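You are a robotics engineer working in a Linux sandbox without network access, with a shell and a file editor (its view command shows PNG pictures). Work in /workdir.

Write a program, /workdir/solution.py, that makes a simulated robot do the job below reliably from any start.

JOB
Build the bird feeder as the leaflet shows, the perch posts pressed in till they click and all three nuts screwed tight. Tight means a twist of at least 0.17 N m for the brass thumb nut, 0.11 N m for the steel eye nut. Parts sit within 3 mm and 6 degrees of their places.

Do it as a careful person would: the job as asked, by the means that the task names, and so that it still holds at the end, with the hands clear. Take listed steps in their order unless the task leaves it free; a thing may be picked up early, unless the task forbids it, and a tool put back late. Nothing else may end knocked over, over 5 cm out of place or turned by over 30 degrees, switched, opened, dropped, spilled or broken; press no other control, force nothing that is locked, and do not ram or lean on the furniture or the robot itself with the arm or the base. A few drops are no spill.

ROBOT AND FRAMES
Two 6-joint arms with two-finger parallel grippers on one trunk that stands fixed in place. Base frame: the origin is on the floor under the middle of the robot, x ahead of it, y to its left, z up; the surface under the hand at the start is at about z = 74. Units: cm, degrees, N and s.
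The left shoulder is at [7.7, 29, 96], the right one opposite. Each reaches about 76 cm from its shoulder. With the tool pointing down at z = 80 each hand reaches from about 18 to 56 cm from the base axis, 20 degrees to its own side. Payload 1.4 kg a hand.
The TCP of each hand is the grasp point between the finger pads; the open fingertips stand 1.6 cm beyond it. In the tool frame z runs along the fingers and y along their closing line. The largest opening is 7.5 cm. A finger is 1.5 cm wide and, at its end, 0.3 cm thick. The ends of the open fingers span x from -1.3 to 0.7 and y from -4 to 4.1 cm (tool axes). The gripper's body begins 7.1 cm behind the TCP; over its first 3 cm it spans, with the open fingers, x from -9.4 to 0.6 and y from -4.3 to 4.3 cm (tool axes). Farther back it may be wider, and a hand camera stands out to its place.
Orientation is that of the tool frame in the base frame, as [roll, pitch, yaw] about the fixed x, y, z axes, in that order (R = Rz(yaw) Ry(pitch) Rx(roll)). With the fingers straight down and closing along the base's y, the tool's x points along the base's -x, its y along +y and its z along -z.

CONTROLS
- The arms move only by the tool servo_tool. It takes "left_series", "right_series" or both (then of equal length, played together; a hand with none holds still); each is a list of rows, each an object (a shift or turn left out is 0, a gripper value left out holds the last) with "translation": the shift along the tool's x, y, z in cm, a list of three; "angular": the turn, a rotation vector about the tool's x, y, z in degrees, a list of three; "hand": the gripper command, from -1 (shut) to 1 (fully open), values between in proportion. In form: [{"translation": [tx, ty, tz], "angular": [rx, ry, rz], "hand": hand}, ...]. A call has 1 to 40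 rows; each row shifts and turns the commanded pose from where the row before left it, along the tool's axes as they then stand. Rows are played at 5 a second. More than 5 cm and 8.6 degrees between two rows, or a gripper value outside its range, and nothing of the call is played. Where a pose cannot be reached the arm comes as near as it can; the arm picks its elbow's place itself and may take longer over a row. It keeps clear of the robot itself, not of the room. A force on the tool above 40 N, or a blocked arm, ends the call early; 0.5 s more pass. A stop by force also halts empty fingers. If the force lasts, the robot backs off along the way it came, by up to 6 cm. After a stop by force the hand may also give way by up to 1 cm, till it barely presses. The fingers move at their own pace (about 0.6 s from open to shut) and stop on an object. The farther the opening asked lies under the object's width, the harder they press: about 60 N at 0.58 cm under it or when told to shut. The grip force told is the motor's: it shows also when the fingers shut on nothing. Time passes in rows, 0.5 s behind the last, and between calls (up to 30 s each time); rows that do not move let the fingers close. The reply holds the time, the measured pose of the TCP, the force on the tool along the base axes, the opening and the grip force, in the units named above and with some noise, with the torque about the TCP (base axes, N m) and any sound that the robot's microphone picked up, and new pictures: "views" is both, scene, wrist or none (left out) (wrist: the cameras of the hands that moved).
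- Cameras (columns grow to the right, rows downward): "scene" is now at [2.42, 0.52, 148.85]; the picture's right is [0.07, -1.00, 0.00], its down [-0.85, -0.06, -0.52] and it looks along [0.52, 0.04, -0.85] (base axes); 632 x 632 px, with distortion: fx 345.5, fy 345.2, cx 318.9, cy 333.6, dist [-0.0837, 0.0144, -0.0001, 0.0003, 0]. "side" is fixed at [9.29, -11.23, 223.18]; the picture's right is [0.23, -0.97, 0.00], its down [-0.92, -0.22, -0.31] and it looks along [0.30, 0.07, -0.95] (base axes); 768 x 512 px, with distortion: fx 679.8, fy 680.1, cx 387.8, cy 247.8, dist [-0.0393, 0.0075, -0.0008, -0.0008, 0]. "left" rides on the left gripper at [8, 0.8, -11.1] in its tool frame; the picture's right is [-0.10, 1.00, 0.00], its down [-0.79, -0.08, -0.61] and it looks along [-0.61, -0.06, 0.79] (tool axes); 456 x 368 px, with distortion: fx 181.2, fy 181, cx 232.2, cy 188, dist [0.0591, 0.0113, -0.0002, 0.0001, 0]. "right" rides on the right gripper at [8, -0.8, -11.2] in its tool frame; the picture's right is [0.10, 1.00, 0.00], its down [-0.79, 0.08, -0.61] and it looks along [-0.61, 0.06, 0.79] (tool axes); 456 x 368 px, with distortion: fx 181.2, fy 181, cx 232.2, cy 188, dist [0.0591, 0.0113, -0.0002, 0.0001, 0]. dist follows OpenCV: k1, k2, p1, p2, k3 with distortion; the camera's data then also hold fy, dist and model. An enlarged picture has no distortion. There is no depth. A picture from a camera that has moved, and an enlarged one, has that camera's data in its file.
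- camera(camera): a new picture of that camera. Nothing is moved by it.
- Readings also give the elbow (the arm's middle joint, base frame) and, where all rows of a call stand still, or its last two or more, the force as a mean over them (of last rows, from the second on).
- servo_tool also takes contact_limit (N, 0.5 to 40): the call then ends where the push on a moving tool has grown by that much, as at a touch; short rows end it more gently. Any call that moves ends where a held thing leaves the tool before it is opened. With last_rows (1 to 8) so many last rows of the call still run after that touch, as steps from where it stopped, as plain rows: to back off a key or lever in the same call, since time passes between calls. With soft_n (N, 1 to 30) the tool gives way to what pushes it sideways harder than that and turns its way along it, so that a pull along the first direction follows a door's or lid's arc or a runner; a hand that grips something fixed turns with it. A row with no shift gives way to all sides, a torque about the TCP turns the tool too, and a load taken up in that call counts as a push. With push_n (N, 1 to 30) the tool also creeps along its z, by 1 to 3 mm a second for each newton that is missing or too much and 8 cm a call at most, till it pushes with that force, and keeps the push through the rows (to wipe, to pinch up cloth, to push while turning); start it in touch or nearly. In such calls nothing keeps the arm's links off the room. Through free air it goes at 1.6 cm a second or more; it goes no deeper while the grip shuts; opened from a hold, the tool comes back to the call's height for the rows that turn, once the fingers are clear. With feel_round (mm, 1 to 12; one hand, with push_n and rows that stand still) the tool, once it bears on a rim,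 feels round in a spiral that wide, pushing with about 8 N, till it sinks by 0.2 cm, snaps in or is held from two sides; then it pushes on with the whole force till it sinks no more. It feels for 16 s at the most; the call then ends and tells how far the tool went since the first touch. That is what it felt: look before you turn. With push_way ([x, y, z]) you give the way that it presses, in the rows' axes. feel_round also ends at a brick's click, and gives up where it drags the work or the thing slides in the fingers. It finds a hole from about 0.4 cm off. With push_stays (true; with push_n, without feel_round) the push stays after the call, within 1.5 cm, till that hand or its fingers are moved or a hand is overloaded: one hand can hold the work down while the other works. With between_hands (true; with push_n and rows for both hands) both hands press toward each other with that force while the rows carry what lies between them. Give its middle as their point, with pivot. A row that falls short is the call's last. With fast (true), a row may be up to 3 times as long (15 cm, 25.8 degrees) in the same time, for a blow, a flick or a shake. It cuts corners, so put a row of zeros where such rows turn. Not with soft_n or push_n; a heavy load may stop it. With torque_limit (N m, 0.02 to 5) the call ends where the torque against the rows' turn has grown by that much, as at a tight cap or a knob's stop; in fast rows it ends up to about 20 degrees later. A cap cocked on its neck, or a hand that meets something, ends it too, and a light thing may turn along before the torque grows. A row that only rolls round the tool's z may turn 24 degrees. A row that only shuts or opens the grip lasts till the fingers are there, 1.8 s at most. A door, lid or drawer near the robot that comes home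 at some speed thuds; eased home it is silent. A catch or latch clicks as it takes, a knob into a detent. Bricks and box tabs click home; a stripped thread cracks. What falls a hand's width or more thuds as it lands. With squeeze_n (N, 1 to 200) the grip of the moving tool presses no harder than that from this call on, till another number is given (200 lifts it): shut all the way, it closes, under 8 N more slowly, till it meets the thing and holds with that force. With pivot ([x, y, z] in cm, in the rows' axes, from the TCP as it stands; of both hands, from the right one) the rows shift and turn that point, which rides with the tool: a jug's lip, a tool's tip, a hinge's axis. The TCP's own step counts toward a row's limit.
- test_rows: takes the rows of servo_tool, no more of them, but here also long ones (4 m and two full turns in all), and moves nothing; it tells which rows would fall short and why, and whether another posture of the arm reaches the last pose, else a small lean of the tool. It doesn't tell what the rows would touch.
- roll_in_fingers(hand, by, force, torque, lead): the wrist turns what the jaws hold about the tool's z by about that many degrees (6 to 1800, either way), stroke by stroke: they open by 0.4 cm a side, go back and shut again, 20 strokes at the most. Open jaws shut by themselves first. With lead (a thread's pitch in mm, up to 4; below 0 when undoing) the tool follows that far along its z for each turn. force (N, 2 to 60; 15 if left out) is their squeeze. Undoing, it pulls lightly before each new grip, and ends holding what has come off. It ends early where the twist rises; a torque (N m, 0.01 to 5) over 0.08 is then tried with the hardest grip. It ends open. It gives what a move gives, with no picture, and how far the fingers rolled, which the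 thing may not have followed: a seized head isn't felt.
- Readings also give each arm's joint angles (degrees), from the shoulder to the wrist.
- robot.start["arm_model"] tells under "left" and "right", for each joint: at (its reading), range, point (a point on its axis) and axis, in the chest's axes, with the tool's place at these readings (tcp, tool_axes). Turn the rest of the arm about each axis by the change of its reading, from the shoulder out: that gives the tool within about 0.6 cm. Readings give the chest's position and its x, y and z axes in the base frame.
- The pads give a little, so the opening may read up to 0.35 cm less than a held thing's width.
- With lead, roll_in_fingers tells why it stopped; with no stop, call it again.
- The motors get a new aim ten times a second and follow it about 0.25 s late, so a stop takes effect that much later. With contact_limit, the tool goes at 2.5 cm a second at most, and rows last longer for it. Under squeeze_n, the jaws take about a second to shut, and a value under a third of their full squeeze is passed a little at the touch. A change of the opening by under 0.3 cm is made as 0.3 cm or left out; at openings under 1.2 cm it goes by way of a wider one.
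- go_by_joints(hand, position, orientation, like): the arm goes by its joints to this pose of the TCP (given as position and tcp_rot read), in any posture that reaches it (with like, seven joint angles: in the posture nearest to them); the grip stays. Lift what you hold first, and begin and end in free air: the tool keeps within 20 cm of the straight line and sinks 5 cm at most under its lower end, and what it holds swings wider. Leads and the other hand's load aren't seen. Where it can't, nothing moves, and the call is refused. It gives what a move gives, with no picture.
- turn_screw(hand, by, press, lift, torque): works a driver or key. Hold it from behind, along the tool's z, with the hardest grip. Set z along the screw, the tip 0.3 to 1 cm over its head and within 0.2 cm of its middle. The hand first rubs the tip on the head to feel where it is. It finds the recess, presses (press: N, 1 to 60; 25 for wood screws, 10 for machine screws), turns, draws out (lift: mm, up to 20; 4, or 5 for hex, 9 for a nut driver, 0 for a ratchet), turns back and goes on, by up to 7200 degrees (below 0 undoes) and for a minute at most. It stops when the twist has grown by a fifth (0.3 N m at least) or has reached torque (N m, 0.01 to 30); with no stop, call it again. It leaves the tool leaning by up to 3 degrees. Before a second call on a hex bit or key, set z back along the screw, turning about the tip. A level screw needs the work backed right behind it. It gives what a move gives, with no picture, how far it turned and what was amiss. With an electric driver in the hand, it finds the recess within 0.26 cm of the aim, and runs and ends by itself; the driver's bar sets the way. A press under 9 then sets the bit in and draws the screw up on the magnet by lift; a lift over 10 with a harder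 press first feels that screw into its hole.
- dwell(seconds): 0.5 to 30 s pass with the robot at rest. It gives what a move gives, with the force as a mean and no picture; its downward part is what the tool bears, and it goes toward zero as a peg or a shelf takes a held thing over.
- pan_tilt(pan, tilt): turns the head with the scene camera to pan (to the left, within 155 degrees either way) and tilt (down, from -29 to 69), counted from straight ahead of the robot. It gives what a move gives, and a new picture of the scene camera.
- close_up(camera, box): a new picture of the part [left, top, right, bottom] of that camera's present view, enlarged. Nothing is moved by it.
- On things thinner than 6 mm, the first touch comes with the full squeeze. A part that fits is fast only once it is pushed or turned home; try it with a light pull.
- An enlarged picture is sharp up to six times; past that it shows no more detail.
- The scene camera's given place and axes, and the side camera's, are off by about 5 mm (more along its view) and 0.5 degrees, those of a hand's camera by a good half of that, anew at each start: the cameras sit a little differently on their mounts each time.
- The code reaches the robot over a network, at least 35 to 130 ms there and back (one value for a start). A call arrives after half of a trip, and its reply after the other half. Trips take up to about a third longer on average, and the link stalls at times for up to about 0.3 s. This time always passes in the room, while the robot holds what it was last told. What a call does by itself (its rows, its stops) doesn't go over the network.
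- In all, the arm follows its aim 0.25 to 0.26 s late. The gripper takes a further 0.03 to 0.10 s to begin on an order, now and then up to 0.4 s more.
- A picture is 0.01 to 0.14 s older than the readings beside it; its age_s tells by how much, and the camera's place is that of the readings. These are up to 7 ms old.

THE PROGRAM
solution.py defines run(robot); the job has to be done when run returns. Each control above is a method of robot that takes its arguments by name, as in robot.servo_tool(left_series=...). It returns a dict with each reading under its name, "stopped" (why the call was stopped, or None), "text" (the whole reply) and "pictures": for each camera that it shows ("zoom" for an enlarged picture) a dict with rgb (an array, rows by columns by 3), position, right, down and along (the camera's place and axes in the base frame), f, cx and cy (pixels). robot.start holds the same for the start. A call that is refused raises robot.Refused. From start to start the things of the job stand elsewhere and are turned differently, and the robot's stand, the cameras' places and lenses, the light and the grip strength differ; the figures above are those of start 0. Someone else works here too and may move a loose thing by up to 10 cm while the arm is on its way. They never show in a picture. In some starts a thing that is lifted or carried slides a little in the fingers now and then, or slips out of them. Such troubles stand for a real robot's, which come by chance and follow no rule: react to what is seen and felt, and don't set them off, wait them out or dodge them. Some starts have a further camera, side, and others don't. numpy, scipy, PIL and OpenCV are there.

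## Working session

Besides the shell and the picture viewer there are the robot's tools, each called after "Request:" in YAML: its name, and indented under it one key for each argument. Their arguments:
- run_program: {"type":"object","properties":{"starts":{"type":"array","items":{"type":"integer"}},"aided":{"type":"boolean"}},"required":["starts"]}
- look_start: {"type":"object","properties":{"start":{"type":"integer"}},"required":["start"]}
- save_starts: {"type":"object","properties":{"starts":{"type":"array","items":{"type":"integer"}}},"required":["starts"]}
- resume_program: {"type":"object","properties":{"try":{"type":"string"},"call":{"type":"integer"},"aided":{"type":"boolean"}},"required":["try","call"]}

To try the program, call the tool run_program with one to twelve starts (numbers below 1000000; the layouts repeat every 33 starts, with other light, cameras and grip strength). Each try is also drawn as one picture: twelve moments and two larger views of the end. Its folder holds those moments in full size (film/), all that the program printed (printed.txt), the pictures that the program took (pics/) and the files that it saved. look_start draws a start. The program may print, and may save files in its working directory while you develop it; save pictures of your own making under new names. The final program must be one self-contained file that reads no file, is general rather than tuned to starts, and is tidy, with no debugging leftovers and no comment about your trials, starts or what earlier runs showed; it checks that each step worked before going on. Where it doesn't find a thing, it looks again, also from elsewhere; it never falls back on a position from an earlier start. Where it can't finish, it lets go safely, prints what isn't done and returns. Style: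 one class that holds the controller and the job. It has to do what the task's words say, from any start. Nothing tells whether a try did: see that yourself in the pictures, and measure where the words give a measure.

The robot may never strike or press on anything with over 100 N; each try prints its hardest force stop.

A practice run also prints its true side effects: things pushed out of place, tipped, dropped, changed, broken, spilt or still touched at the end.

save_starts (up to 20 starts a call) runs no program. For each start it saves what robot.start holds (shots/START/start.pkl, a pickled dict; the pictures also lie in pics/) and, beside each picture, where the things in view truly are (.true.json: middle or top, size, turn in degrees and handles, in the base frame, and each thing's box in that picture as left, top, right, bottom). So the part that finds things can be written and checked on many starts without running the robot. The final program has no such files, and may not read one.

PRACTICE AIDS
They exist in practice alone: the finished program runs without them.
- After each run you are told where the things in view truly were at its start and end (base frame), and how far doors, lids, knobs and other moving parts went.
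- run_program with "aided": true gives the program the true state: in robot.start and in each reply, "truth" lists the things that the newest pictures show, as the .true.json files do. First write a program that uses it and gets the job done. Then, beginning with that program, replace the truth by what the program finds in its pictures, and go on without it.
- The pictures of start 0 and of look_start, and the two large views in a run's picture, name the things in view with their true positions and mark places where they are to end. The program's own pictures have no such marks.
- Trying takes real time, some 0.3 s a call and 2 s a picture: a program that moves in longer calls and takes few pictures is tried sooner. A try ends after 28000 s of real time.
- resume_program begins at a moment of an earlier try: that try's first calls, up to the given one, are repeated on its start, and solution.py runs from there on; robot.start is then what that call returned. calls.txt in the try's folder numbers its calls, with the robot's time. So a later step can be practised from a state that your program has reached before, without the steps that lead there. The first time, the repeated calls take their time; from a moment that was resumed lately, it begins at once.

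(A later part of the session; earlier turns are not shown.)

```bash
cd /workdir; cat src/35_search.py src/40_plan.py
```

```text
    # ------------------------------------------------------------ finding things

    def learn_table(self, picture):
        """Notes how the table looks to a camera."""
        on_table = np.zeros(picture['rgb'].shape[:2], np.uint8)
        blot(on_table, picture, apply(inv(self.pose(self.eye(picture['camera']))), box((28, 66), (-48, 48), (TABLE,))), 1)
        seen = tones(picture)[on_table > 0][::7]
        seen = seen[seen[:, 0] > np.percentile(seen[:, 0], 85) - 0.5]
        tone = np.median(seen, 0)
        for _ in range(4):
            tone = np.median(seen[np.argsort(np.abs(seen - tone)[:, 1:].sum(1))[:len(seen) // 2]], 0)
        self.table_tone[picture['camera']] = tone

    def learn_extent(self, picture):
        """Notes the usable part of the table: what the things span, and what is seen to be bare in front of them."""
        outline = np.vstack([self.footprint(n, self.pose(n)) for n in self.things])
        ahead = np.arange(max(outline[..., 0].min(), 20), 18, -1.0)
        uv = pixels(picture, apply(inv(self.pose('scene')), box(ahead, range(-36, 37, 4), (TABLE,))))
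        off = sample(tones(picture), uv.reshape(len(ahead), -1, 2)) - self.table_tone['scene']
        bare = (np.abs(off) < [0.35, 0.1, 0.06]).all(2).mean(1) > 0.8
        edge = ahead[np.argmin(np.r_[bare[:-1], False])] + 2
        front = np.float32([[[edge, -36]], [[edge, 36]]])[:2 * (edge < ahead[0])]
        self.table = cv2.convexHull(np.vstack([outline, front]))

    def unexplained(self, picture, things):
        """A mask of what the robot and some known things do not hide."""
        view = inv(self.pose(self.eye(picture['camera'])))
        mask = np.ones(picture['rgb'].shape[:2], np.uint8)
        blot(mask, picture, apply(view, PLATE), 0, 4)
        for name in things:
            T = view @ self.pose(name)
            for piece in self.shape(name)['pieces']:
                blot(mask, picture, apply(T, piece), 0, 1 + 0.3 * picture['f'] / max(T[2, 3], 10))
        for h in SIDE:
            F = self.true_links(h)
            bodies = [apply(F[link], corners) for link, corners, _ in ARM_PIECES[h] + [(6, CARRIAGE, None)] if h != picture['camera']]
            for s in (1, -1):
                bodies.append(apply(F[6] @ shift(0, s * self.width[h] / 2, 0), FINGER_CORNERS * [1, s, 1]))
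            for corners in bodies:
                blot(mask, picture, apply(view, corners), 0, 4 + 0.015 * picture['f'] * (picture['camera'] == 'scene'))
        return mask > 0

    def search(self, picture, names, any_way_up=False, on_floor=False):
        """Looks in a picture for those of the named things whose place is not known: on the table, or
        else on the feeder's floor."""
        camera, view = picture['camera'], self.pose(self.eye(picture['camera']))
        relative = tones(picture) - self.table_tone[camera]
        striking = standing_out(picture, picture['f'] / (1.2 * (view[2, 3] - TABLE)))
        in_area = np.zeros(relative.shape[:2], np.uint8)
        blot(in_area, picture, apply(inv(view), apply(self.pose('floor'), SHAPES['floor']['corners']) if on_floor else AREA), 1)
        likes, matches = {}, {}
        for name in [n for n in names if n not in self.things]:
            shape, colour = self.shape(name), self.shape(name)['colour']
            if colour not in likes:
                likes[colour] = likeness(relative, colour) * (striking if colour in ('steel', 'paper') else 1)
            like, free = likes[colour], self.unexplained(picture, [n for n in self.things if n != 'floor' or not on_floor])
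            places = [T for T in self.slots(name) if name == 'rack' or
                      sample(like, pixels(picture, apply(inv(view) @ T, shape['edges'][None, :, :3]))).mean() > 0.1]
            if any(self.confirm(name, camera, [T], 0.25, 1.5, 0.4) for T in places) or (kind(name) == 'pane' and not any_way_up):
                continue
            ways = rests(name)[:None if any_way_up or kind(name) == 'post' else 1]
            if on_floor:
                ways = [shift(0, 0, SHAPES['floor']['size'][2]) @ T for T in ways]
            elif kind(name) == 'end' and not any_way_up:
                ways = [shift(0, 0, HOLLOW['rack']) @ T for T in ways]
            keys = []
            for area, window in patches(free & (in_area > 0) & (like > 0.4), 3)[:10]:
                scale = picture['f'] / apply(inv(view), ground(picture, view, (window[:2] + window[2:]) / 2, TABLE))[2]
                if area > 0.05 * np.prod(np.sort(shape['size'])[1:]) * scale ** 2:
                    key = (kind(name),) + tuple(window)
                    if key not in matches:
                        matches[key] = match_shape(picture, view, shape, ways, window, like, free)
                    keys += [key] if matches[key] and matches[key][0][0] > 0.45 else []
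            for key in sorted(keys, key=lambda key: 0.2 * self.times_missed(name, matches[key][0][1]) - matches[key][0][0])[:3]:
                poses, best = [], matches[key][0][0]
                for score, T in matches.pop(key):
                    if score > best - 0.15 and all(self.differ(T, other) for other in poses):
                        poses.append(T)
                matches[key] = []
                if self.confirm(name, camera, poses[:4], 0.25 + 0.02 * shape['size'].max(), 4, 0.66 - 0.3 * best):
                    break

    def times_missed(self, name, T):
        """How often a thing of this kind has turned out not to be near a pose."""
        return sum(sort == kind(name) and np.linalg.norm(middle - apply(T, self.shape(name)['middle'])) < 3 for sort, middle in self.mirages)

    def differ(self, A, B):
        far, turned = apart(A, B)
        return far > 0.8 or turned > 20

    def slots(self, name):
        """Free places in the rack or holder where a thing may stand."""
        if name == 'rack':
            return [self.pose(n) @ inv(SLOTS['end'][0]) for n in self.things if kind(n) == 'end']
        stand = STANDS.get(kind(name))
        places = [self.pose(stand) @ T for T in SLOTS[kind(name)]] if stand in self.things else []
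        return [T for T in places if not self.taken(name, T)]

    def taken(self, name, T):
        """Whether a known thing already is where another would be at T."""
        middle = apply(T, self.shape(name)['middle'])
        for other in self.things:
            planes = moved_solids(self.pose(other), self.shape(other)['solids'], 0.25 * (other not in HOLLOW))
            if np.linalg.norm(apply(self.pose(other), self.shape(other)['middle']) - middle) < 1.5 or (planes @ [*middle, 1]).max(1).min() < 0:
                return True
        return False

    def settle_in_stands(self):
        """Ties what stands in a slot to its rack or holder."""
        for name in self.things:
            stand = STANDS.get(kind(name))
            if stand in self.things and self.parent[name] is None:
                for slot in SLOTS[kind(name)]:
                    T = self.nearest_alike(name, self.pose(stand) @ slot, self.pose(name))
                    far, turned = apart(T, self.pose(name))
                    if far < 1.5 and turned < 10:
                        self.loosen(name, spread((0, 0, 0.3), 1))
                        self.attach(name, stand)
                        self.measure(name, stand, inv(self.pose(stand)) @ T, spread((0.15, 0.15, 0.03), 1.5))

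    def nearest_alike(self, name, T, near):
        """Of the poses in which a thing looks as it does at T, the one nearest to another."""
        R = T[:3, :3].T @ near[:3, :3]
        yaw = heading((R[0, 0] + R[1, 1], R[1, 0] - R[0, 1]))
        span = self.shape(name)['headings']
        return T @ turn(2, yaw if kind(name) in ROUND else span * round(yaw / span))

    def confirm(self, name, camera, poses, place, yaw, needed):
        """Takes a close look at some poses that a thing may have, and enters the best if it fits."""
        shape = self.shape(name)
        picture = self.zoom(camera, apply(poses[0], shape['corners']), 1.5)
        if picture is None:
            return False
        fits = [self.fit(picture, name, T, level_spread(T, shape['middle'], place, yaw)) for T in poses]
        scores = [f['score'] + 0.15 * (f['colour'] - 0.6) - 0.3 * (1 - f['part']) ** 2 for f in fits]
        best = int(np.argmax(scores))
        found = fits[best]
        self.note('confirm', name, np.round(scores, 2), 'needs %.2f colour %.2f part %.2f' % (needed, found['colour'], found['part']))
        if scores[best] < max(needed, 0.38) or found['part'] < 0.25 or found['colour'] < 0.15 - 0.09 * (found['score'] > 0.65) \
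                or self.taken(name, self.pose(self.eye(camera)) @ found['pose']):
            return False
        self.enter(name, poses[best], level_spread(poses[best], shape['middle'], 2, 15))
        self.things.append(name)
        self.accept(picture, name, found)
        self.settle_in_stands()
        for k, u in enumerate((7.4, -7.4) if name == 'floor' and 'rod 1' not in self.things else ()):
            self.things.append(f'rod {k + 1}')
            self.seated(f'rod {k + 1}', shift(u, 0, 0), spread((0.02, 0.02, 0.03), 0.05))
        return True

    def seated(self, name, place, play):
        self.seat[name] = place
        self.enter(name, place, play, 'floor')

    def survey(self):
        """One sharp picture of the whole work area from the head."""
        tiles = [self.zoom('scene', box(x, y, (TABLE,))) for x in ((16, 46), (46, 88)) for y in ((-58, -20), (-20, 20), (20, 58))]
        return mosaic(self.zoom('scene', np.vstack([AREA, [[92, 0, 102]]])), tiles)

    def forget(self, name):
        self.things.remove(name)
        self.mirages.append((kind(name), apply(self.pose(name), self.shape(name)['middle'])))
        self.seat.pop(name, None)
        self.fast.discard(name)
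        self.enter(name, self.pose(name), spread(1, 1))

    def take_stock(self):
        """Parks the arms, checks from the head that things are where they were, and looks for the others."""
        for hand in SIDE:
            self.park(hand)
        picture = self.survey()
        for name in [n for n in self.things if kind(n) not in ('rod', 'leaflet') and self.parent[n] not in SIDE]:
            if name in HOLLOW:
                self.follow(name)
            elif self.refit(picture, name) is False and self.inspect('scene', name) is False:
                self.forget(name)
        self.search_thoroughly(picture, THINGS)
        self.note('survey', picture)

    def search_thoroughly(self, picture, names):
        """Searches for things as they are laid out, and for those that were lost also as they may have fallen."""
        self.search(picture, names)
        for on_floor in (False, True):
            lost = [n for n in names if n in self.value and n not in self.things]
            if lost and 'floor' in self.things:
                self.search(picture, lost, True, on_floor)

    def table_points(self):
        """Points just over the bare table, and which of them the head cannot see well."""
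        P = box(range(17, 82, 2), range(-54, 55, 2), (TABLE + 0.7,))
        for name in [n for n in self.things if self.parent[n] is None]:
            P = P[gaps_between(P[:, None, :2], self.footprint(name, self.pose(name))[:, 0]) > 0.7]
        view = inv(self.pose('scene'))
        solids = [moved_solids(view @ self.pose(n), self.shape(n)['solids'], 0.4) for n in self.things if self.parent[n] not in SIDE]
        return P, hidden(apply(view, P), np.concatenate(solids + [moved_solids(view, PLATE_SOLID, 1.0)]))

    def viewpoints(self, points):
        """Postures for a look with a hand's camera, as (hand, joint readings, which of some points it sees)."""
        obstacles, found = self.obstacles(), []
        for hand, s in SIDE.items():
            T = np.array([shift(6, 30 * s, z) @ turn(2, -s * swing) @ shift(out) @ turn(1, 180 - lean) @ turn(2, roll)
                          for z, swing, out, lean, roll in itertools.product(
                              (96, 104), range(-30, 81, 15), (24, 34, 44, 54, 62), (0, 25, 50), (0, 70, -70))])
            T = T[joint_room(self.angles_for(hand, T)) > 5]
            for tool in T[np.minimum(*self.clearances(hand, T, 7.5, obstacles)) > 2.5] if not self.held(hand) else []:
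                view = inv(tool @ self.value[hand + ' eye'])
                P = apply(view, points)
                seen = (np.abs(P[:, 0]) < 0.9 * P[:, 2]) & (np.abs(P[:, 1] + 0.25 * P[:, 2]) < 0.55 * P[:, 2])
                seen &= np.linalg.norm(P, axis=1) < 40
                if seen.any():
                    solids = [moved_solids(view, np.array([o[2] for o in obstacles]), 0.3), moved_solids(view @ tool, gripper_solids(7.5), 0.3)]
                    seen[seen] = ~hidden(P[seen], np.concatenate(solids))
                    found.append((hand, self.angles_for(hand, tool), seen))
        return found

    def hunt(self, names):
        """Looks for one of some things: from the head, then with the hands, first where the head cannot see."""
        self.take_stock()
        points, blind = self.table_points()
        worth, views = np.where(blind, 1, 0.03), []
        for _ in range(14):
            if any(n in self.things for n in names):
                return
            views = views or self.viewpoints(points)
            hand, q, seen = max(views, key=lambda view: worth[view[2]].sum())
            self.park(OTHER[hand])
            self.go(hand, q, 7.5)
            self.look_around(hand)
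            best = points[seen & (worth >= 0.5 * worth[seen].max())]
            for side in (best[best[:, 1] <= np.median(best[:, 1])], best[best[:, 1] > np.median(best[:, 1])]):
                picture = self.zoom(hand, side, 4)
                if picture is not None:
                    self.search_thoroughly(picture, THINGS)
                    self.note('hunted', picture)
            worth[seen] *= 0.01
        raise Trouble(f'no {kind(names[0])} is to be seen')

    # ------------------------------------------------------------ keeping clear

    def obstacles(self, skip=(), arm=None):
        """Convex solids in the room, each with the low and high corner of a box round it."""
        found = [(corners.min(0), corners.max(0), hull(corners)) for corners in ROBOT_BOXES]
        for name in self.things:
            if name not in skip:
                found += self.solids_at(name, self.pose(name))
        for k, corners in ARM_BOXES if arm else []:
            F = self.true_links(arm)[k]
            found.append((apply(F, corners).min(0) - 1, apply(F, corners).max(0) + 1, moved_solids(F, hull(corners), 1)))
        return found

    def solids_at(self, name, T):
        corners = apply(T, self.shape(name)['bounds'])
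        return list(zip(corners.min(1), corners.max(1), moved_solids(T, self.shape(name)['solids'])))

    def clearances(self, hand, T, width, obstacles, load=None):
        """The least gaps, up to 3 cm, at many tool poses: of the fingers with their load (points in the
        tool frame), and of the rest of the arm."""
        base = self.value[hand + ' base']
        F = [base @ f for f in links(hand, np.nan_to_num(joint_angles(hand, inv(base) @ T)))]
        half = np.reshape(width, (-1, 1)) / 2
        fingers = carried(T, FINGER_BALLS, half * np.sign(FINGER_BALLS[:, 1]))
        near = gaps(fingers, FINGER_BALLS[:, 3], obstacles)
        if load is not None:
            near = np.minimum(near, gaps(carried(T, load), np.zeros(len(load)), obstacles))
        body = [carried(T, CARRIAGE_BALLS, np.maximum(half - 1.6, 0) * CARRIAGE_BALLS[:, 1] / 3.2), carried(T, MOTOR_BALLS[hand])]
        P = np.concatenate(body + [carried(F[k], B) for k, B in ARM_BALLS.items()], 1)
        radii = np.concatenate([CARRIAGE_BALLS, MOTOR_BALLS[hand], *ARM_BALLS.values()])[:, 3]
        count = len(CARRIAGE_BALLS) + len(MOTOR_BALLS[hand])
        own = (P[:, :count] - F[1][:, None, :3, 3]) @ F[1][:, :3, :3]
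        own[..., 2] -= np.clip(own[..., 2], 0, 26.4)
        to_upper_arm = (np.linalg.norm(own, axis=2) - radii[:count]).min(1) - 5.4
        return near, np.minimum(gaps(P, radii, obstacles), to_upper_arm)

    def tools_at(self, hand, Q):
        """True tool poses for many sets of readings, with the present sag."""
        return self.value[hand + ' base'] @ links(hand, Q + self.joint_errors(hand, self.angles[hand]))[-1]

    def route(self, hand, start, goal, width, obstacles, load=None, margin=1.5):
        """Joint readings to pass on a free way between two postures, or None."""
        def gap(Q):
            return np.minimum(*self.clearances(hand, self.tools_at(hand, Q), width, obstacles, load))

        ends = np.array([start, goal])
        tight, places = gap(ends), self.tools_at(hand, ends)[:, :3, 3]

        def free_part(a, b):
            """How far along the way from a to b it is free."""
            Q = np.linspace(a, b, 2 + int(np.abs((b - a) * SWEEP).sum() / 1.5))
            away = np.linalg.norm(self.tools_at(hand, Q)[:, None, :3, 3] - places, axis=2)
            needed = np.minimum(margin, (tight - 0.15 + 0.15 * away).min(1))
            cramped = (joint_room(Q) < min(2, joint_room(ends).min() - 0.1)) | (wrist_reach(Q) < min(12, wrist_reach(ends).min() - 0.1))
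            blocked = np.flatnonzero(cramped | (gap(Q) < needed))
            return 1.0 if not len(blocked) else max(0, blocked[0] - 2) / (len(Q) - 1)

        if free_part(start, goal) == 1:
            return [goal]
        trees = [[(start, None)], [(goal, None)]]
        for k in range(300):
            aim = start + (goal - start) * self.rng.random() + self.rng.normal(0, 8 + k / 4, 6) * [1, 1, 1, 1, 0.7, 1]
            aim += [0, -12, -4, 8, 0, 0]
            tips = []
            for tree in trees[::1 if k % 2 else -1]:
                near = min(tree, key=lambda node: np.abs((node[0] - aim) * SWEEP).sum())
                part = free_part(near[0], aim)
                if part == 0:
                    break
                aim = near[0] + part * (aim - near[0])
                tree.append((aim, near))
                tips.append(tree[-1])
            if len(tips) == 2 and part == 1:
                first, second = (list(branch(tip)) for tip in tips[::1 if k % 2 else -1])
                return shortened(first[::-1] + second[1:], lambda a, b: free_part(a, b) == 1, self.rng)[1:]
        return None
```

```bash
cd /workdir; cat src/45_choose.py src/50_move.py
```

```text
    # ------------------------------------------------------------ choosing hand, grip and place

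    def reach_cost(self, hand, T, lifts):
        """How awkward many tool poses are, with the same ones raised; infinite out of reach."""
        room = np.min([joint_room(self.angles_for(hand, shift(0, 0, z) @ T)) for z in lifts], 0)
        return np.where(room > 3, np.maximum(14 - room, 0) ** 2 / 60 + 1.6 * (1 + T[..., 2, 2]), np.inf)

    def crowding_cost(self, hand, T, widths, obstacles, lifts):
        """How tight it is at many tool poses and above them; infinite where the arm has no room."""
        cost = np.zeros(len(T))
        for z in lifts:
            i = np.flatnonzero(cost < np.inf)
            if len(i):
                fingers, body = self.clearances(hand, shift(0, 0, z) @ T[i], widths[i], obstacles)
                tight = np.maximum(1.6 - body, 0) ** 2 + 4 * np.maximum(0.13 - fingers, 0)
                cost[i] = np.where((fingers > 0.04) & (body > 0.35), np.maximum(cost[i], tight), np.inf)
        return cost

    def stances(self, hand, T, widths, obstacles, lifts, extra=0.0):
        """Tool poses to choose from, a row for each grasp.  Their crowding is worked out only when needed."""
        return dict(hand=hand, poses=T, widths=np.broadcast_to(widths, T.shape[:2]), obstacles=obstacles, lifts=lifts,
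                    cost=self.reach_cost(hand, T, (0, lifts[-1])) + extra, checked=np.zeros(T.shape[:2], bool))

    def cheapest(self, costs, stages, limit=np.inf):
        """The least cost, under a limit, of a grasp with one of its stances at each stage; gives it with
        the grasp's row and the stances' columns, or None."""
        while len(costs):
            total = costs + sum(stage['cost'].min(1) for stage in stages)
            best = np.argsort(total)[:min(60, np.count_nonzero(total < limit))]
            if not len(best):
                break
            columns = [stage['cost'][best].argmin(1) for stage in stages]
            for stage, column in zip(stages, columns):
                fresh = ~stage['checked'][best, column]
                if fresh[0]:
                    i = best[fresh], column[fresh]
                    stage['cost'][i] += self.crowding_cost(stage['hand'], stage['poses'][i], stage['widths'][i],
                                                           stage['obstacles'], stage['lifts'])
                    stage['checked'][i] = True
                    break
            else:
                return total[best[0]], best[0], [column[0] for column in columns]
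        return None

    def free_places(self, name):
        """The places on the floor that a part of this kind may still go to."""
        taken = [self.seat[n] for n in self.seat if kind(n) == kind(name)]
        return [T for T in PLACES[kind(name)].poses if all(apart(T, other)[0] > 1 for other in taken)]

    def fitting_goal(self, name):
        """The poses in which a part may be put into the feeder."""
        _, keep_above, rises, _ = PLACES[kind(name)]
        tips = [shift(0, 0, 0.17) @ turn(0, a) for a in (5, -5)] if name == 'wedge' else [np.eye(4)]
        turns = alike('thumb' if kind(name) in NUTS else name)
        poses = np.concatenate([self.pose('floor') @ T @ tip @ turns for T in self.free_places(name) for tip in tips])
        return dict(fits=True, poses=poses, plane=(UP, keep_above), extra=0.0,
                    lifts=(0, 1.5, max(4, rises[0] / 2), max(4, rises[0] + 1.5)))

    def leaving(self, name, hand, G, widths, goal):
        """The stances in which a hand may let go of a part at a goal."""
        T = goal['poses'][None] @ G[:, None]
        extra = goal['extra'] + (6 if goal['fits'] else 1) * np.maximum(T[..., 2, :3] @ SIGHT + 0.68, 0)
        if goal['fits'] and kind(name) in NUTS:    # the first stroke has to be made with the same grip
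            stroke = 15 * run_lengths((joint_room(self.angles_for(hand, T)) > 4).reshape(len(G), -1, 24)).reshape(extra.shape)
            lean = np.arccos(np.clip(-T[..., 2, 2], -1, 1)) / DEG
            extra += np.where((stroke > 120) & (lean < 27), 0.01 * np.maximum(210 - stroke, 0) + 0.04 * lean, np.inf)
        return self.stances(hand, T, np.maximum(widths + 0.45, 1.25)[:, None], self.obstacles([name]), goal['lifts'], extra)

    def placing_cost(self, name):
        """The least cost of putting a part into the feeder, however it has to lie for that."""
        goal = self.fitting_goal(name)
        G, widths, costs = map(np.concatenate, zip(*[grasps(name, [ground_under(T, 0), goal['plane']]) for T in rests(name)[:1 + (name == 'eye')]]))
        options = [self.cheapest(costs, [self.leaving(name, hand, G, widths, goal)]) for hand in SIDE]
        return min([option[0] for option in options if option], default=np.inf)

    def best_move(self, name, source, goal, slant=False, limit=np.inf):
        """The best way to take a part from a pose to a goal, or None.  The goal keeps what holds for all
        sources of one attitude."""
        attitude = tuple(np.round(source[2, :3], 1))
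        if attitude not in goal:
            G, widths, costs = grasps(name, [ground_under(source), goal['plane']])
            costs = costs + 0.5 * self.setbacks * self.rng.random(len(G))
            goal[attitude] = G, widths, costs, [self.leaving(name, hand, G, widths, goal) for hand in SIDE if len(G)]
        G, widths, costs, ends = goal[attitude]
        best = None
        for end in ends:
            usable = np.flatnonzero(costs + end['cost'].min(1) < limit)
            if not len(usable):
                continue
            T, openings, extra = self.approaches(name, source, G[usable], widths[usable], slant)
            start = self.stances(end['hand'], T, openings, end['obstacles'] + self.solids_at(name, source), (0, 1.5, 4), extra)
            some = dict(end, **{key: end[key][usable] for key in ('poses', 'widths', 'cost', 'checked')})
            found = self.cheapest(costs[usable], [start, some], limit)
            end['cost'][usable], end['checked'][usable] = some['cost'], some['checked']
            if found:
                limit, g, (s, t) = found
                best = dict(name=name, hand=end['hand'], cost=limit, grasp=G[usable[g]], width=widths[usable[g]], goal=goal,
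                            reach=inv(source) @ T[g, s], opening=openings[g, s], target=goal['poses'][t])
        return best

    def best_hold(self, name, choices, obstacles, slant=False, way=None):
        """The best of some grasps (poses, widths, costs) to take hold of a thing where it is, and perhaps
        to drag it some way; or None."""
        G, widths, costs = choices
        source, best = self.pose(name), None
        T, openings, extra = self.approaches(name, source, G, widths, slant)
        costs, each = (costs[:, None] + extra).ravel() + 0.5 * self.setbacks * self.rng.random(extra.size), T.shape[1]
        T, openings = T.reshape(-1, 1, 4, 4), openings.reshape(-1, 1)
        for hand in SIDE if len(G) else ():
            stages = [self.stances(hand, T, openings, obstacles, (0, 1.5, 4))]
            if way is not None:
                stages.append(self.stances(hand, shift(*way) @ T, openings, self.obstacles(self.group(name)), (0, 4)))
            found = self.cheapest(costs, stages, best['cost'] if best else np.inf)
            if found:
                cost, k, _ = found
                best = dict(name=name, hand=hand, cost=cost, grasp=G[k // each], width=widths[k // each],
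                            reach=inv(source) @ T[k, 0], opening=openings[k, 0])
        return best

    def group(self, name):
        """A thing with all that it stands in and all that stands in that."""
        root = self.parent[name] or name
        return [n for n in self.things if root in (n, self.parent[n])]

    def approaches(self, name, source, G, widths, slant):
        """Tool poses that lead to some grasps of a thing, square to them or, with `slant`, also askew."""
        skews, tips = [0], [0]
        if slant and (self.parent[name] or name in STANDS.values() or name == 'floor'):
            tips = [0, 3, -3, 6, -6]
        elif slant:
            skews, tips = [0] if kind(name) in ('cup', 'thumb') else [0, 15, -15, 30, -30, 45, -45], [0, 8, -8, 15, -15, 24, -24]
        top = apply(source, self.shape(name)['corners'])[:, 2].max()
        return slanted(source @ G, widths, top - 0.5 * (kind(name) in ('post', 'eye')) - 0.2, skews, tips)

    def footprint(self, name, T):
        return cv2.convexHull(apply(T, self.shape(name)['corners'])[:, :2].astype(np.float32))

    def room_map(self, skip, lanes=(), blind=True):
        """For each square centimetre (x, y + 100), how far it lies from things, lanes, the head's
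        blind spots and the table's rim."""
        free = np.zeros((120, 200), np.uint8)
        cv2.fillConvexPoly(free, np.round(self.table[..., ::-1] + [100, 0]).astype(np.int32), 1)
        free = cv2.dilate(free, np.ones((3, 3), np.uint8))
        points, unseen = self.table_points()
        x, y = points[unseen & blind, :2].astype(int).T
        free[x, y + 100] = 0
        for outline in [self.footprint(n, self.pose(n)) for n in self.things if n not in skip] + list(lanes):
            cv2.fillConvexPoly(free, np.round(outline[..., ::-1] + [100, 0]).astype(np.int32), 0)
        return cv2.distanceTransform(free, cv2.DIST_L2, 5) - 0.5

    def room_at(self, room, name, T):
        x, y = np.round(apply(T, self.shape(name)['edges'][::3, :3])[:, :2] + [0, 100]).astype(int).T
        return room[np.clip(x, 0, 119), np.clip(y, 0, 199)].min()

    def free_spots(self, room, name, count):
        """Well spread places on the table with room round them, those within easy reach first."""
        grid = np.array(list(itertools.product(range(25, 70), range(-48, 49))))
        spare = room[grid[:, 0], grid[:, 1] + 100] - min(self.shape(name)['size'][:2]) / 2
        far = np.hypot(grid[:, 0] - 6, np.abs(grid[:, 1]) - 30)
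        spots = []
        for k in np.argsort(0.05 * np.linalg.norm(grid - [30, 0], axis=1) + 0.3 * np.maximum(far - 46, 0) - np.minimum(spare, 4)):
            if spare[k] > 1 and len(spots) < count and all(np.linalg.norm(grid[k] - p) > 7 for p in spots):
                spots.append(grid[k])
        return spots

    def table_goal(self, name, rest, onward, lanes=()):
        """Free poses on the table for a part; with `onward`, each with the cost of taking it on into the feeder."""
        room, fitting, poses, extra = self.room_map([name], lanes), onward and self.fitting_goal(name), [], []
        standing = tilt(rest) < 5
        for (x, y), yaw in itertools.product(self.free_spots(room, name, 14), range(0, self.shape(name)['headings'] if standing else 360, 20)):
            T = shift(x, y, TABLE) @ turn(2, yaw) @ rest
            spare = self.room_at(room, name, T)
            if spare > 1:
                move = onward and self.best_move(name, T, fitting, limit=min(extra, default=5) + 3)
                poses += list(T @ alike(name)) if standing else [T]
                far = np.hypot(x - 6, abs(y) - 30)
                cost = move['cost'] if move else 9 + 0.3 * max(far - 42, 0) + 0.3 * max(3 - spare, 0)
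                extra += [cost] * (len(poses) - len(extra))
        return self.resting_goal(poses or [shift(999, 0, TABLE) @ rest], extra or [0])

    def resting_goal(self, poses, extra):
        return dict(fits=False, poses=np.array(poses), extra=np.array(extra), lifts=(0, 1.5, 4), plane=ground_under(poses[0]))

    def move_to(self, name, goal, limit=np.inf):
        """The best way to take a part from where it is to a goal, askew only if that helps much."""
        move = self.best_move(name, self.pose(name), goal, False, limit)
        if not move or (goal['fits'] and move['cost'] > 4):
            move = self.best_move(name, self.pose(name), goal, True, move['cost'] if move else limit) or move
        return move

    def plan(self, name):
        """The best next move for a part: into the feeder, or to a place from where that can be done."""
        move = self.move_to(name, self.fitting_goal(name), 9)
        if (not move or move['cost'] > 5) and kind(name) != 'pane' and self.can_take(name):
            for rest in rests(name)[1::-1] if name == 'eye' else rests(name)[:1]:
                move = self.move_to(name, self.table_goal(name, rest, True), move['cost'] - 1.5 if move else np.inf) or move
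        return move

    def can_take(self, name, skip=(), more=()):
        """The best hold on a part where it lies, with some things left out and some obstacles added."""
        choices = grasps(name, [ground_under(self.pose(name))])
        return self.best_hold(name, choices, self.obstacles(skip) + list(more), True)

    # ------------------------------------------------------------ travelling

    def go(self, hand, goal, opening=None):
        """Takes an arm through free air to some joint readings."""
        self.anchor(hand)
        name = self.held(hand)
        load = None if name is None else apply(self.value[name], self.shape(name)['edges'][::3, :3])
        skip = [n for n in self.things if name and name in (n, self.parent[n])]
        obstacles, width = self.obstacles(skip, OTHER[hand]), max(self.width[hand], opening or 0)
        for margin in (2.8, 2.2, 1.6, 1.2, 0.8):
            passing = self.route(hand, self.angles[hand], goal, width, obstacles, load, margin)
            if passing is not None:
                return self.insist(self.play({hand: self.joint_way(hand, passing)}, opening))
        raise Trouble(f'the {hand} arm finds no free way')

    def anchor(self, hand):
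        """Rows count from the commanded pose, which a stop shifts unseen; a move by joints sets it anew."""
        if hand in self.adrift:
            self.adrift.discard(hand)
            T = self.reading[hand]
            with contextlib.suppress(Trouble):
                self.call('go_by_joints', hand=hand, position=T[:3, 3].tolist(), like=self.reply[hand + '_joint angles'],
                          orientation=Rotation.from_matrix(T[:3, :3]).as_euler('xyz', degrees=True).tolist())
                self.command[hand] = T

    def insist(self, trouble):
        if trouble:
            raise Trouble(trouble)

    def travel(self, hand, T, opening=None):
        goal = self.angles_for(hand, T)
        if joint_room(goal) < 0:
            raise Trouble(f'the {hand} arm cannot reach a pose')
        self.go(hand, goal, opening)

    def park(self, hand):
        if np.abs(self.angles[hand] - PARK).max() > 3:
            self.go(hand, PARK)

    def hover(self, hand, T, heights, opening=None):
        """Travels to the first of some heights above a pose that is within reach."""
        height = next((z for z in heights if joint_room(self.angles_for(hand, shift(0, 0, z) @ T)) > 2), heights[-1])
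        self.travel(hand, shift(0, 0, height) @ T, opening)

    def grip(self, hand, opening, force=None):
        """Opens or shuts the fingers with the arm at rest."""
        self.play({hand: [self.command[hand]]}, opening, **({} if force is None else dict(squeeze_n=force)))

    def nudge(self, hand, T, length=2.0, gain=1.0, **options):
        """Moves the tool toward the true pose T by adding a share of what is missing to the present command."""
        aim = self.command[hand] @ step(gain * delta(self.reading[hand], self.commanded(hand, T)))
        return self.play({hand: straight(self.command[hand], aim, length, 5)}, **options)

    def slide(self, hand, way, length, **options):
        """Shifts the tool by a vector of the room, in rows of some length."""
        return self.nudge(hand, shift(*way) @ self.pose(hand), length, **options)

    def lift(self, hand, height=4.0):
        """Raises the tool by some height, or as much of it as the arm can."""
        heights = [z for z in np.linspace(height, 0.5, 12) if joint_room(self.angles_for(hand, shift(0, 0, z) @ self.pose(hand))) > -3]
        if heights:
            self.insist(self.slide(hand, heights[0] * UP, 1.0))

    def home_in(self, hand, goal, tolerance, tries=4):
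        """Nudges the tool to the true pose goal() until it is near enough."""
        for _ in range(tries):
            far, turned = apart(self.pose(hand), goal())
            if far + 0.05 * turned < tolerance:
                break
            self.insist(self.nudge(hand, goal(), gain=0.7))

    # ------------------------------------------------------------ handling parts

    def make_sure(self, hand, name, planned):
        """Checks that a thing that a hand is about to take is still near the pose that was planned with."""
        seen = [self.inspect(hand, name)]
        if not seen[0]:
            seen.append(self.inspect('scene', name))
        if False in seen and True not in seen:
            if name not in self.seat and name not in HOLLOW:
                self.forget(name)
            raise Trouble(f'{name} is not where it was')
        middle = self.shape(name)['middle']
        if np.linalg.norm(apply(self.pose(name), middle) - apply(planned, middle)) > 1.5:
            raise Trouble(f'{name} has been moved')

    def close_on(self, move):
        """Brings the open fingers round a thing, by sight, and shuts them."""
        hand, name, width, planned = move['hand'], move['name'], move['width'], self.pose(move['name'])

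        def tool(height=0.0):
            return shift(0, 0, height) @ self.pose(name) @ move['reach']

        self.park(OTHER[hand])
        wider = np.minimum(move['opening'] + np.array([1.2, 0.5, 0]) * (name not in HOLLOW), 7.5)
        fingers, body = self.clearances(hand, np.array([tool()] * 3), wider, self.obstacles())
        self.hover(hand, tool(), (6, 5, 4), wider[np.argmax((fingers > fingers[2] - 0.02) & (body > min(body[2], 1.5) - 0.02))])
        self.look_around(hand)
        self.make_sure(hand, name, planned)
        self.insist(self.glide(hand, tool(1.8)))
        self.make_sure(hand, name, planned)
        self.home_in(hand, lambda: tool(1.8), 0.22, 2)
        free = self.reply[hand + '_force'][2]
        self.insist(self.slide(hand, tool(0.08)[:3, 3] - self.pose(hand)[:3, 3], 0.3))
        self.inspect(hand, name)
        for _ in range(2):
            if self.reply[hand + '_force'][2] > free + 5:
                self.insist(self.slide(hand, 0.25 * UP, 0.3))
                break
            self.home_in(hand, tool, 0.18, 1)
        self.note('before closing', np.round(delta(self.pose(hand), tool()), 2), self.reply[hand + '_force'])
        for left in (2, 1, 0):
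            self.grip(hand, 0, SQUEEZE.get(kind(name), 45))
            self.note('closed', self.width[hand], width)
            if self.width[hand] < width + 0.1 or not left:
                break
            self.grip(hand, self.width[hand] + 0.6)
        if self.width[hand] < 0.55 * width - 0.1:
            raise Trouble(f'the fingers missed {name}')
        self.pinch[hand] = self.width[hand]

    def pick(self, move):
        hand, name = move['hand'], move['name']
        self.close_on(move)
        self.take_hold(hand, name, move['grasp'], apart(move['grasp'], move['reach'])[1], -0.45 < self.width[hand] - move['width'] < 0.1)
        self.lift_out(hand)
        if self.inspect(hand, name) is False and not self.inspect('scene', name):
            raise Trouble(f'{name} sits badly in the fingers')
        self.note('in hand', np.round(delta(move['grasp'], inv(self.value[name])) * [1, 1, 1, 57, 57, 57], 2))

    def lift_out(self, hand):
        """Raises a hand, so far that what it holds comes clear of any rod or groove."""
        name, height = self.held(hand), 4.0
        for place in PLACES[kind(name)].poses if name and kind(name) in PLACES else ():
            off = (inv(self.pose('floor')) @ self.pose(name) - place)[:3, 3]
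            if np.hypot(*off[:2]) < 2:
                height = max(height, PLACES[kind(name)].rises[0] + 1.5 - off[2])
        self.lift(hand, height)

    def take_hold(self, hand, name, grasp, slant, square):
        """Tells the filter that the fingers have shut on a thing, which centres and mostly squares it."""
        self.attach(name, hand)
        A, pitch = adjoint(grasp), (1 if kind(name) == 'thumb' else 5) + slant
        self.loosen(name, A @ spread((0.05 + slant / 60, 0.5, 0.04 + slant / 100), (5 + slant, pitch / 6, 8 + slant)) @ A.T)
        across = [1, 3, 5]

        def linearise():
            held = self.value[name] @ grasp
            return (adjoint(inv(grasp)) @ self.rates(name, hand))[across], delta(held, np.eye(4))[across]

        self.update(*linearise(), (spread(0.03, 0.6) if square else spread(0.2, 20))[across][:, across], 3, linearise)

    def let_go(self, hand, parent):
        name = self.held(hand)
        self.grip(hand, max(self.width[hand] + 0.5, 1.25))
        self.attach(name, parent)
        self.loosen(name, spread((0.1, 0.1, 0.2), 1.5))

    def destination(self, hand, goal):
        """The best of a goal's poses for a part as it now sits in the fingers, or None."""
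        name = self.held(hand)
        raised = dict(goal, poses=shift(0, 0, 0.35) @ goal['poses'])
        found = self.cheapest(np.zeros(1), [self.leaving(name, hand, inv(self.value[name])[None], np.array([self.width[hand]]), raised)])
        return found and goal['poses'][found[2][0]]

    def lay(self, name, rest, near):
        """Tells the filter that a thing lies on the table as in the pose `rest`, close to another pose."""
        middle, R = self.shape(name)['middle'], near[:3, :3] @ rest[:3, :3].T
        T = turn(2, heading((R[0, 0] + R[1, 1], R[1, 0] - R[0, 1]))) @ rest
        T[:2, 3] += (apply(near, middle) - apply(T, middle))[:2]
        self.enter(name, T, level_spread(T, middle, 0.4, 6))

    def put_down(self, hand, T):
        name = self.held(hand)

        def tool(height=0.0):
            return shift(0, 0, height) @ T @ inv(self.value[name])

        self.hover(hand, tool(), (4, 3, 2))
        self.look_around(hand)
        self.inspect(hand, name)
        self.insist(self.glide(hand, tool(0.5)))
        self.home_in(hand, lambda: tool(0.5), 0.25, 2)
        self.insist(self.slide(hand, (tool(-0.12)[2, 3] - self.pose(hand)[2, 3]) * UP, 0.15))
        self.note('put', np.round(delta(self.pose(name), T), 2), self.reply[hand + '_force'])
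        self.let_go(hand, None)
        self.grip(hand, min(self.width[hand] + 0.7, 7.5))
        self.lay(name, T, self.pose(name))
        self.lift(hand)
        self.make_sure(hand, name, self.pose(name))

    def carry_out(self, move):
        self.pick(move)
        target = self.destination(move['hand'], move['goal'])
        if target is None:
            raise Trouble(f'{move["name"]} sits badly in the fingers')
        (self.fit_in if move['goal']['fits'] else self.put_down)(move['hand'], target)
```

```bash
cd /workdir; cat src/55_fit_in.py
```

```text
    # ------------------------------------------------------------ fitting parts in

    def mates(self, name, place):
        """For each foot of a part at its place, the fitted part that it meets there."""
        others = [n for n in self.seat if kind(n) == MATES.get(kind(name))]
        return [min(others, key=lambda n: np.linalg.norm(self.seat[n][:2, 3] - foot[:2]))
                for foot in apply(place, PLACES[kind(name)].feet) if others]

    def followed(self, name, place):
        """A place on the floor, shifted and turned as the parts that it meets sit within their play."""
        mouths = apply(place, PLACES[kind(name)].feet + PLACES[kind(name)].rises[0] * UP)
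        off = np.array([apply(self.value[n] @ inv(self.seat[n]), p) - p for n, p in zip(self.mates(name, place), mouths)])
        if not len(off):
            return place
        arm = mouths - mouths.mean(0)
        yaw = np.cross(arm, off)[:, 2].sum() / ((arm ** 2).sum() + 1)
        return shift(*np.clip(off.mean(0), -0.25, 0.25)) @ place @ turn(2, yaw / DEG)

    def over(self, name, place, height=0.0):
        """The tool pose that holds a part some way above a place on the floor."""
        return self.pose('floor') @ shift(0, 0, height) @ self.followed(name, place) @ inv(self.value[name])

    def offsets(self, name, place):
        """How far the feet of a part are from where they belong: sideways, and each one's height."""
        feet = PLACES[kind(name)].feet
        off = apply(inv(self.pose('floor')) @ self.pose(name), feet) - apply(self.followed(name, place), feet)
        self.note('offsets', off.ravel())
        return np.linalg.norm(off[:, :2], axis=1).max(), off[:, 2]

    def sight(self, camera, name, place):
        """Takes close looks at a part over its place, and at what it meets there."""
        T, feet = self.pose(name), PLACES[kind(name)].feet
        others = ['floor'] + sorted(set(self.mates(name, place))) + ['bar'] * (kind(name) == 'thumb')
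        seen = [self.inspect(camera, name, others, 2.5)]
        for foot in apply(T, feet) if camera in SIDE and np.ptp(feet[:, 0]) > 13 else []:
            ray = apply(inv(self.pose(self.eye(camera))), foot)
            if np.abs(ray[:2]).max() < 0.9 * ray[2]:
                picture = self.zoom(camera, [foot], 3.0)
                seen.append([self.refit(picture, n) for n in others + [name]][-1])
        return any(seen) or seen[0]

    def watch(self, hand, name, place):
        """Follows the floor and a part at its place; a long part is also looked at from the head."""
        self.follow('floor')
        long = np.ptp(PLACES[kind(name)].feet[:, 0]) > 13
        seen = [self.sight(camera, name, place) for camera in ['scene'] * int(long) + [hand]]
        return any(seen) or seen[-1]

    def bring_over(self, hand, place, clear):
        """Carries a part to `clear` above the height at which it first meets its place."""
        name = self.held(hand)
        rise = PLACES[kind(name)].rises[0]
        self.park(OTHER[hand])
        self.follow('floor')
        self.hover(hand, self.over(name, place), rise + np.array([4, 2.5, 1.5]))
        self.follow('floor')
        self.look_around(hand)
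        self.inspect(hand, name, sorted(set(self.mates(name, place))), 4)
        self.insist(self.glide(hand, self.over(name, place, rise + clear + 0.2), 1.5))
        self.sight('scene', name, place)
        self.sight(hand, name, place)

    def probe(self, hand, place, rise, stir, twist=0.0):
        """Lowers a part a little past the height `rise` above its place, stirring it as widely as given (cm,
        degrees).  True if it felt no rim."""
        name, depth = self.held(hand), min(rise - 0.13, 0.8)

        def sunk():
            return rise - self.offsets(name, place)[1].mean()

        level, axis = shift(0, 0, sunk()) @ self.command[hand], self.value[name]
        shares = np.linspace(0, 1, 20 if stir or twist else 4)
        phases = self.rng.uniform(0, 7) + np.arange(len(shares)) * 60 * DEG
        way = [shift(stir * r * np.cos(a), stir * r * np.sin(a), z) @ level @ axis @ turn(2, twist * r * np.sin(a)) @ inv(axis)
               for r, a, z in zip(0.25 + 0.75 * shares, phases, -0.5 * shares)]
        self.insist(self.play({hand: [shift(0, 0, 0.1) @ level] + way + [shift(0, 0, -0.6) @ level]}))
        for _ in range(3):
            if self.reply[hand + '_force'][2] > 3.5 or sunk() > depth - 0.08:
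                break
            self.insist(self.slide(hand, (sunk() - depth - 0.05) * UP, 0.15))
        self.note('probed', round(sunk(), 2), self.reply[hand + '_force'], self.reply[hand + '_ft_torque'])
        return sunk() - 0.025 * max(self.reply[hand + '_force'][2], 0) > depth - 0.18

    def lead_in(self, hand, place, rise, clear, on_rod):
        """Lowers a part into the mouth of a hole or groove, or onto a rod, `rise` above its place.  While
        it bears on the rim, it is lifted and tried again, each time a little farther aside; a part that
        already rides on a rod is turned about it instead."""
        name = self.held(hand)
        reach = max(np.abs(PLACES[kind(name)].feet).max(), 4)
        inward = -0.06 * np.sign(place[1, 3]) * (kind(name) == 'pane')    # the groove's inner lip slopes into it
        for attempt in range(12):
            x, y, yaw = self.rng.normal(0, 0.022 * attempt * (attempt > 1), 3)
            if on_rod:
                T = self.pose(name)
                yaw = heading((inv(T) @ self.pose('floor') @ place)[:2, 0]) + 10 * yaw
                self.insist(self.glide(hand, shift(0, 0, rise + clear - self.offsets(name, place)[1].mean()) @ T @ turn(2, yaw) @ inv(self.value[name])))
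                felt_in = self.probe(hand, place, rise, 0, 3 * (attempt > 0))
            else:
                aim = shift(x, y + inward, 0) @ place @ turn(2, 0.5 * yaw / reach / DEG)
                self.home_in(hand, lambda: self.over(name, aim, rise + clear), 0.13, 3)
                felt_in = self.probe(hand, place, rise, 0.3 * (attempt % 3 < 2))
            if felt_in:
                self.watch(hand, name, place)
                aside, heights = self.offsets(name, place)
                if heights.max() < rise - 0.25 and np.ptp(heights) < 0.7 and aside < 0.7:
                    return
            self.insist(self.slide(hand, (rise + clear + 0.1 - self.offsets(name, place)[1].min()) * UP, 0.45))
            self.watch(hand, name, place)
        raise Trouble(f'{name} does not go in')

    def lower(self, hand, place, height):
        """Takes a part that has been led in down to some height above its place; where it sticks, it is
        eased off and set square."""
        name, sticks = self.held(hand), 0
        for most in [1.5] + [4] * 12:
            left = self.offsets(name, place)[1].mean() - height
            if left < 0.25:
                return
            stopped = self.slide(hand, -min(left, most) * self.pose('floor')[:3, 2], 0.5, contact_limit=7)
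            self.note('lowered', stopped, self.reply[hand + '_force'])
            if self.offsets(name, place)[1].mean() - height < 0.25 + 0.2 * bool(stopped) and left < 1.5:
                return
            if stopped:
                self.insist(self.slide(hand, 0.4 * UP, 0.4))
                self.watch(hand, name, place)
                self.insist(self.nudge(hand, self.over(name, place, self.offsets(name, place)[1].mean()), 0.3))
            else:
                self.follow('floor')
                self.inspect('scene' if kind(name) == 'pane' else hand, name, ['floor'], 2.5)
            aside, heights = self.offsets(name, place)
            sticks += bool(stopped)
            if sticks > 4 or np.ptp(heights) > 1 or aside > 0.7:
                break
        raise Trouble(f'{name} jams')

    def fit_in(self, hand, target):
        """Puts the part that a hand holds into the feeder, at a pose in the room, and checks its seat."""
        name, clicks = self.held(hand), self.clicks
        place, rises = inv(self.pose('floor')) @ target, PLACES[kind(name)].rises
        seat = self.nearest_alike(name, min(self.free_places(name), key=lambda T: apart(T, place)[0]), place)
        if kind(name) in NUTS:
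            return self.start_nut(hand, seat)
        clear = 0.65 if kind(name) == 'pane' else 0.3
        self.bring_over(hand, place, clear)
        for rise, below in zip(rises, rises[1:] + [-0.3]):
            self.lead_in(hand, place, rise, clear, rise < rises[0])
            self.lower(hand, place, below + 0.4)
        self.let_go(hand, 'floor')
        self.lift(hand)
        self.check_seat(hand, name, seat)
        self.seated(name, seat, spread((0.06, 0.06, 0.04), 0.3))
        if kind(name) == 'post' and self.clicks > clicks:
            self.fast.add(name)

    def check_seat(self, hand, name, seat):
        """Makes sure that a part that was let go has sunk into its place."""
        seen = [self.watch(hand, name, seat)]
        for again in (True, False):
            aside, heights = self.offsets(name, seat)
            there = aside < 0.45 and heights.max() < 0.45 and tilt(inv(seat) @ self.value[name]) < 9
            self.note('left at', seen, there)
            if there and (True in seen or not (again or False in seen)):
                return
            if again:
                self.park(hand)
                self.loosen(name, spread((0.1, 0.1, 0.2), 1.5))
                seen.append(self.sight('scene', name, seat))
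        if True not in seen:
            self.forget(name)
        raise Trouble(f'{name} does not sit in its place')

    # ------------------------------------------------------------ posts and nuts

    def press_post(self, name):
        """Takes a post from above and presses it down till it clicks."""
        G = (shift(0, 0, 3.1) @ turn(2, np.arange(0, 360, 15))[:, None] @ turn(1, 180 + np.arange(-30, 31, 5))).reshape(-1, 4, 4)
        move = self.best_hold(name, (G, np.full(len(G), 1.59), 3 * (1 + G[:, 2, 2])), self.obstacles([name]))
        if not move:
            raise Trouble(f'{name} is out of reach')
        hand, clicks = move['hand'], self.clicks
        self.close_on(move)
        start = self.command[hand]
        for _ in range(16):
            stopped = self.slide(hand, -0.35 * UP, 0.18)
            self.note('press', self.reading[hand][:3, 3], self.reply[hand + '_force'], self.clicks - clicks)
            if self.clicks > clicks or stopped or self.reply[hand + '_force'][2] > 34:
                break
        self.play({hand: straight(self.command[hand], start, 0.7)})
        self.grip(hand, 3.0)
        self.lift(hand)
        if self.clicks > clicks:
            self.fast.add(name)
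        elif self.setbacks < 2:
            raise Trouble(f'{name} does not click')

    def stroke(self, hand, name, place, G):
        """The widest stroke that a hand can make about a nut's place at the grasp G: gives the place turned
        to the middle of the stroke, and half its span."""
        tools = self.pose('floor') @ shift(0, 0, 0.3) @ place @ turn(2, np.arange(0, 360, 5)) @ G
        fingers, body = self.clearances(hand, tools, WRENCH[kind(name)][0], self.obstacles([name]))
        runs = run_lengths((joint_room(self.angles_for(hand, tools)) > 4) & (fingers > 0.03) & (body > 0.5))
        runs *= joint_room(self.angles_for(hand, shift(0, 0, 3.3) @ tools)) > 2    # it comes and leaves at the start
        half = 2.5 * (runs.max() - 1)
        return place @ turn(2, 5 * runs.argmax() - half), half

    def swing(self, hand, name, place, G, angle, heights, pace, **options):
        """Takes the tool round a nut's place to an angle, and from one height to another, in rows of `pace`
        degrees.  Gives whether a twist stopped it, and how far it turned clockwise."""
        axis = self.pose('floor') @ self.followed(name, place)

        def now():
            return heading((inv(axis) @ self.pose(hand) @ inv(G))[:2, 0])

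        start = now()
        count = 2 + int(abs(angle - start) / pace)
        way = [self.commanded(hand, axis @ shift(0, 0, z) @ turn(2, a) @ G)
               for a, z in zip(np.linspace(start, angle, count)[1:], np.linspace(*heights, count)[1:])]
        stopped = self.play({hand: way}, fast=pace > 5, **options)
        self.note('swung', stopped, round(start), round(now()), self.reply[hand + '_force'], self.reply[hand + '_ft_torque'], self.width[hand])
        if stopped and 'torque' not in stopped:
            raise Trouble(stopped)
        return bool(stopped), start - now()

    def start_nut(self, hand, seat):
        """Sets the nut that a hand holds on its thread and gives it a first stroke."""
        name = self.held(hand)
        rise = PLACES[kind(name)].rises[0]
        place, half = self.stroke(hand, name, seat, inv(self.value[name]))
        if half < 45:
            raise Trouble(f'there is no room to turn {name}')
        self.bring_over(hand, place @ turn(2, half), 0.2)
        for attempt in range(7):
            aim = shift(*self.rng.normal(0, 0.025 * attempt, 2)) @ place @ turn(2, half)
            self.home_in(hand, lambda: self.over(name, aim, rise + 0.2), 0.07)
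            self.sight(hand, name, place)
            self.home_in(hand, lambda: self.over(name, aim, rise + 0.15), 0.08, 2)
            self.insist(self.slide(hand, (rise - 0.5 - self.offsets(name, place)[1][0]) * UP, 0.15))
            self.watch(hand, name, place)
            if self.offsets(name, place)[0] < 0.25:
                self.swing(hand, name, place, inv(self.value[name]), -half, (rise - 0.4, rise - 0.45), 8, torque_limit=0.15)
                self.watch(hand, name, place)
                aside, (height,) = self.offsets(name, place)
                if aside < 0.25 and height < rise - 0.1:
                    break
                self.swing(hand, name, place, inv(self.value[name]), half, (height, rise + 0.2), 8)
            self.insist(self.slide(hand, (rise + 0.3 - self.offsets(name, place)[1][0]) * UP, 0.3))
        else:
            raise Trouble(f'{name} does not find its thread')
        G = inv(self.value[name])
        seat = shift(*seat[:3, 3]) @ turn(2, heading((inv(self.pose('floor')) @ self.pose(name))[:2, 0]))
        self.seat[name] = seat
        self.enter(name, shift(0, 0, height) @ self.followed(name, seat), spread((0.04, 0.04, 0.1), (0.4, 0.4, 4)), 'floor')
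        self.grip(hand, WRENCH[kind(name)][0])
        self.swing(hand, name, place, G, half, (height, height + 0.5), 22)
        self.lift(hand)

    def tighten(self, name):
        """Turns a nut down its thread with quick strokes till it bears, and then slowly till it is tight."""
        opening, pinch, twist = WRENCH[kind(name)]
        leans = {lean: shift(0, 0, pinch) @ turn(1, 180 + lean) @ shift(0.1, 0, -1) for lean in (0, 10, -10, 20, -20)}
        hand, lean, place, half = max(((h, lean, *self.stroke(h, name, self.seat[name], G)) for h in SIDE for lean, G in leans.items()),
                                      key=lambda option: option[3] - 0.8 * abs(option[1]))
        self.note('stroke', hand, lean, half)
        if half < 55:
            raise Trouble(f'there is no room to turn {name}')
        G, bears = leans[lean], name in self.fast

        def height():
            return self.offsets(name, place)[1][0]

        def start():
            """The fingers take the eye square: by the faces of its ring, or by its rim."""
            return half - (half - heading((inv(place) @ self.value[name])[:2, 0])) % 90 * (name == 'eye')

        def tool():
            return self.pose('floor') @ self.followed(name, place) @ shift(0, 0, height()) @ turn(2, half) @ G

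        self.park(OTHER[hand])
        self.hover(hand, tool(), (5, 4, 3), opening)
        self.look_around(hand)
        self.watch(hand, name, place)
        self.insist(self.glide(hand, tool(), 1.0))
        self.swing(hand, name, place, G, start(), (height(), height()), 22)
        for _ in range(int(2400 / half)):
            if self.watch(hand, name, place) is False and not self.inspect('scene', name):
                raise Trouble(f'{name} is not on its thread')
            z, stops = height() - 0.12 * (height() > 0.55), 0
            self.grip(hand, 0, 50 if bears else 15)
            if bears:
                turned, end = 0, max(start() - 60, -half)
                while bears and stops < 3:
                    bears, more = self.swing(hand, name, place, G, end, (z, z), 3, torque_limit=twist)
                    turned, stops = turned + more, stops + bears * (1 + (more < 2.5))
            else:
                bears, turned = self.swing(hand, name, place, G, -half, (z, z - PITCH * half / 180), 22, torque_limit=0.15)
            self.value[name] = self.value[name] @ shift(0, 0, -PITCH * turned / 360) @ turn(2, -turned)
            self.loosen(name, spread((0.02, 0.02, 0.05), (0.3, 0.3, 4)))
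            self.grip(hand, opening)
            self.swing(hand, name, place, G, half if stops >= 3 else start(), (height(), height()), 22)
            if stops >= 3:
                self.fast.add(name)
                return self.lift(hand)
        raise Trouble(f'{name} does not get tight')
```

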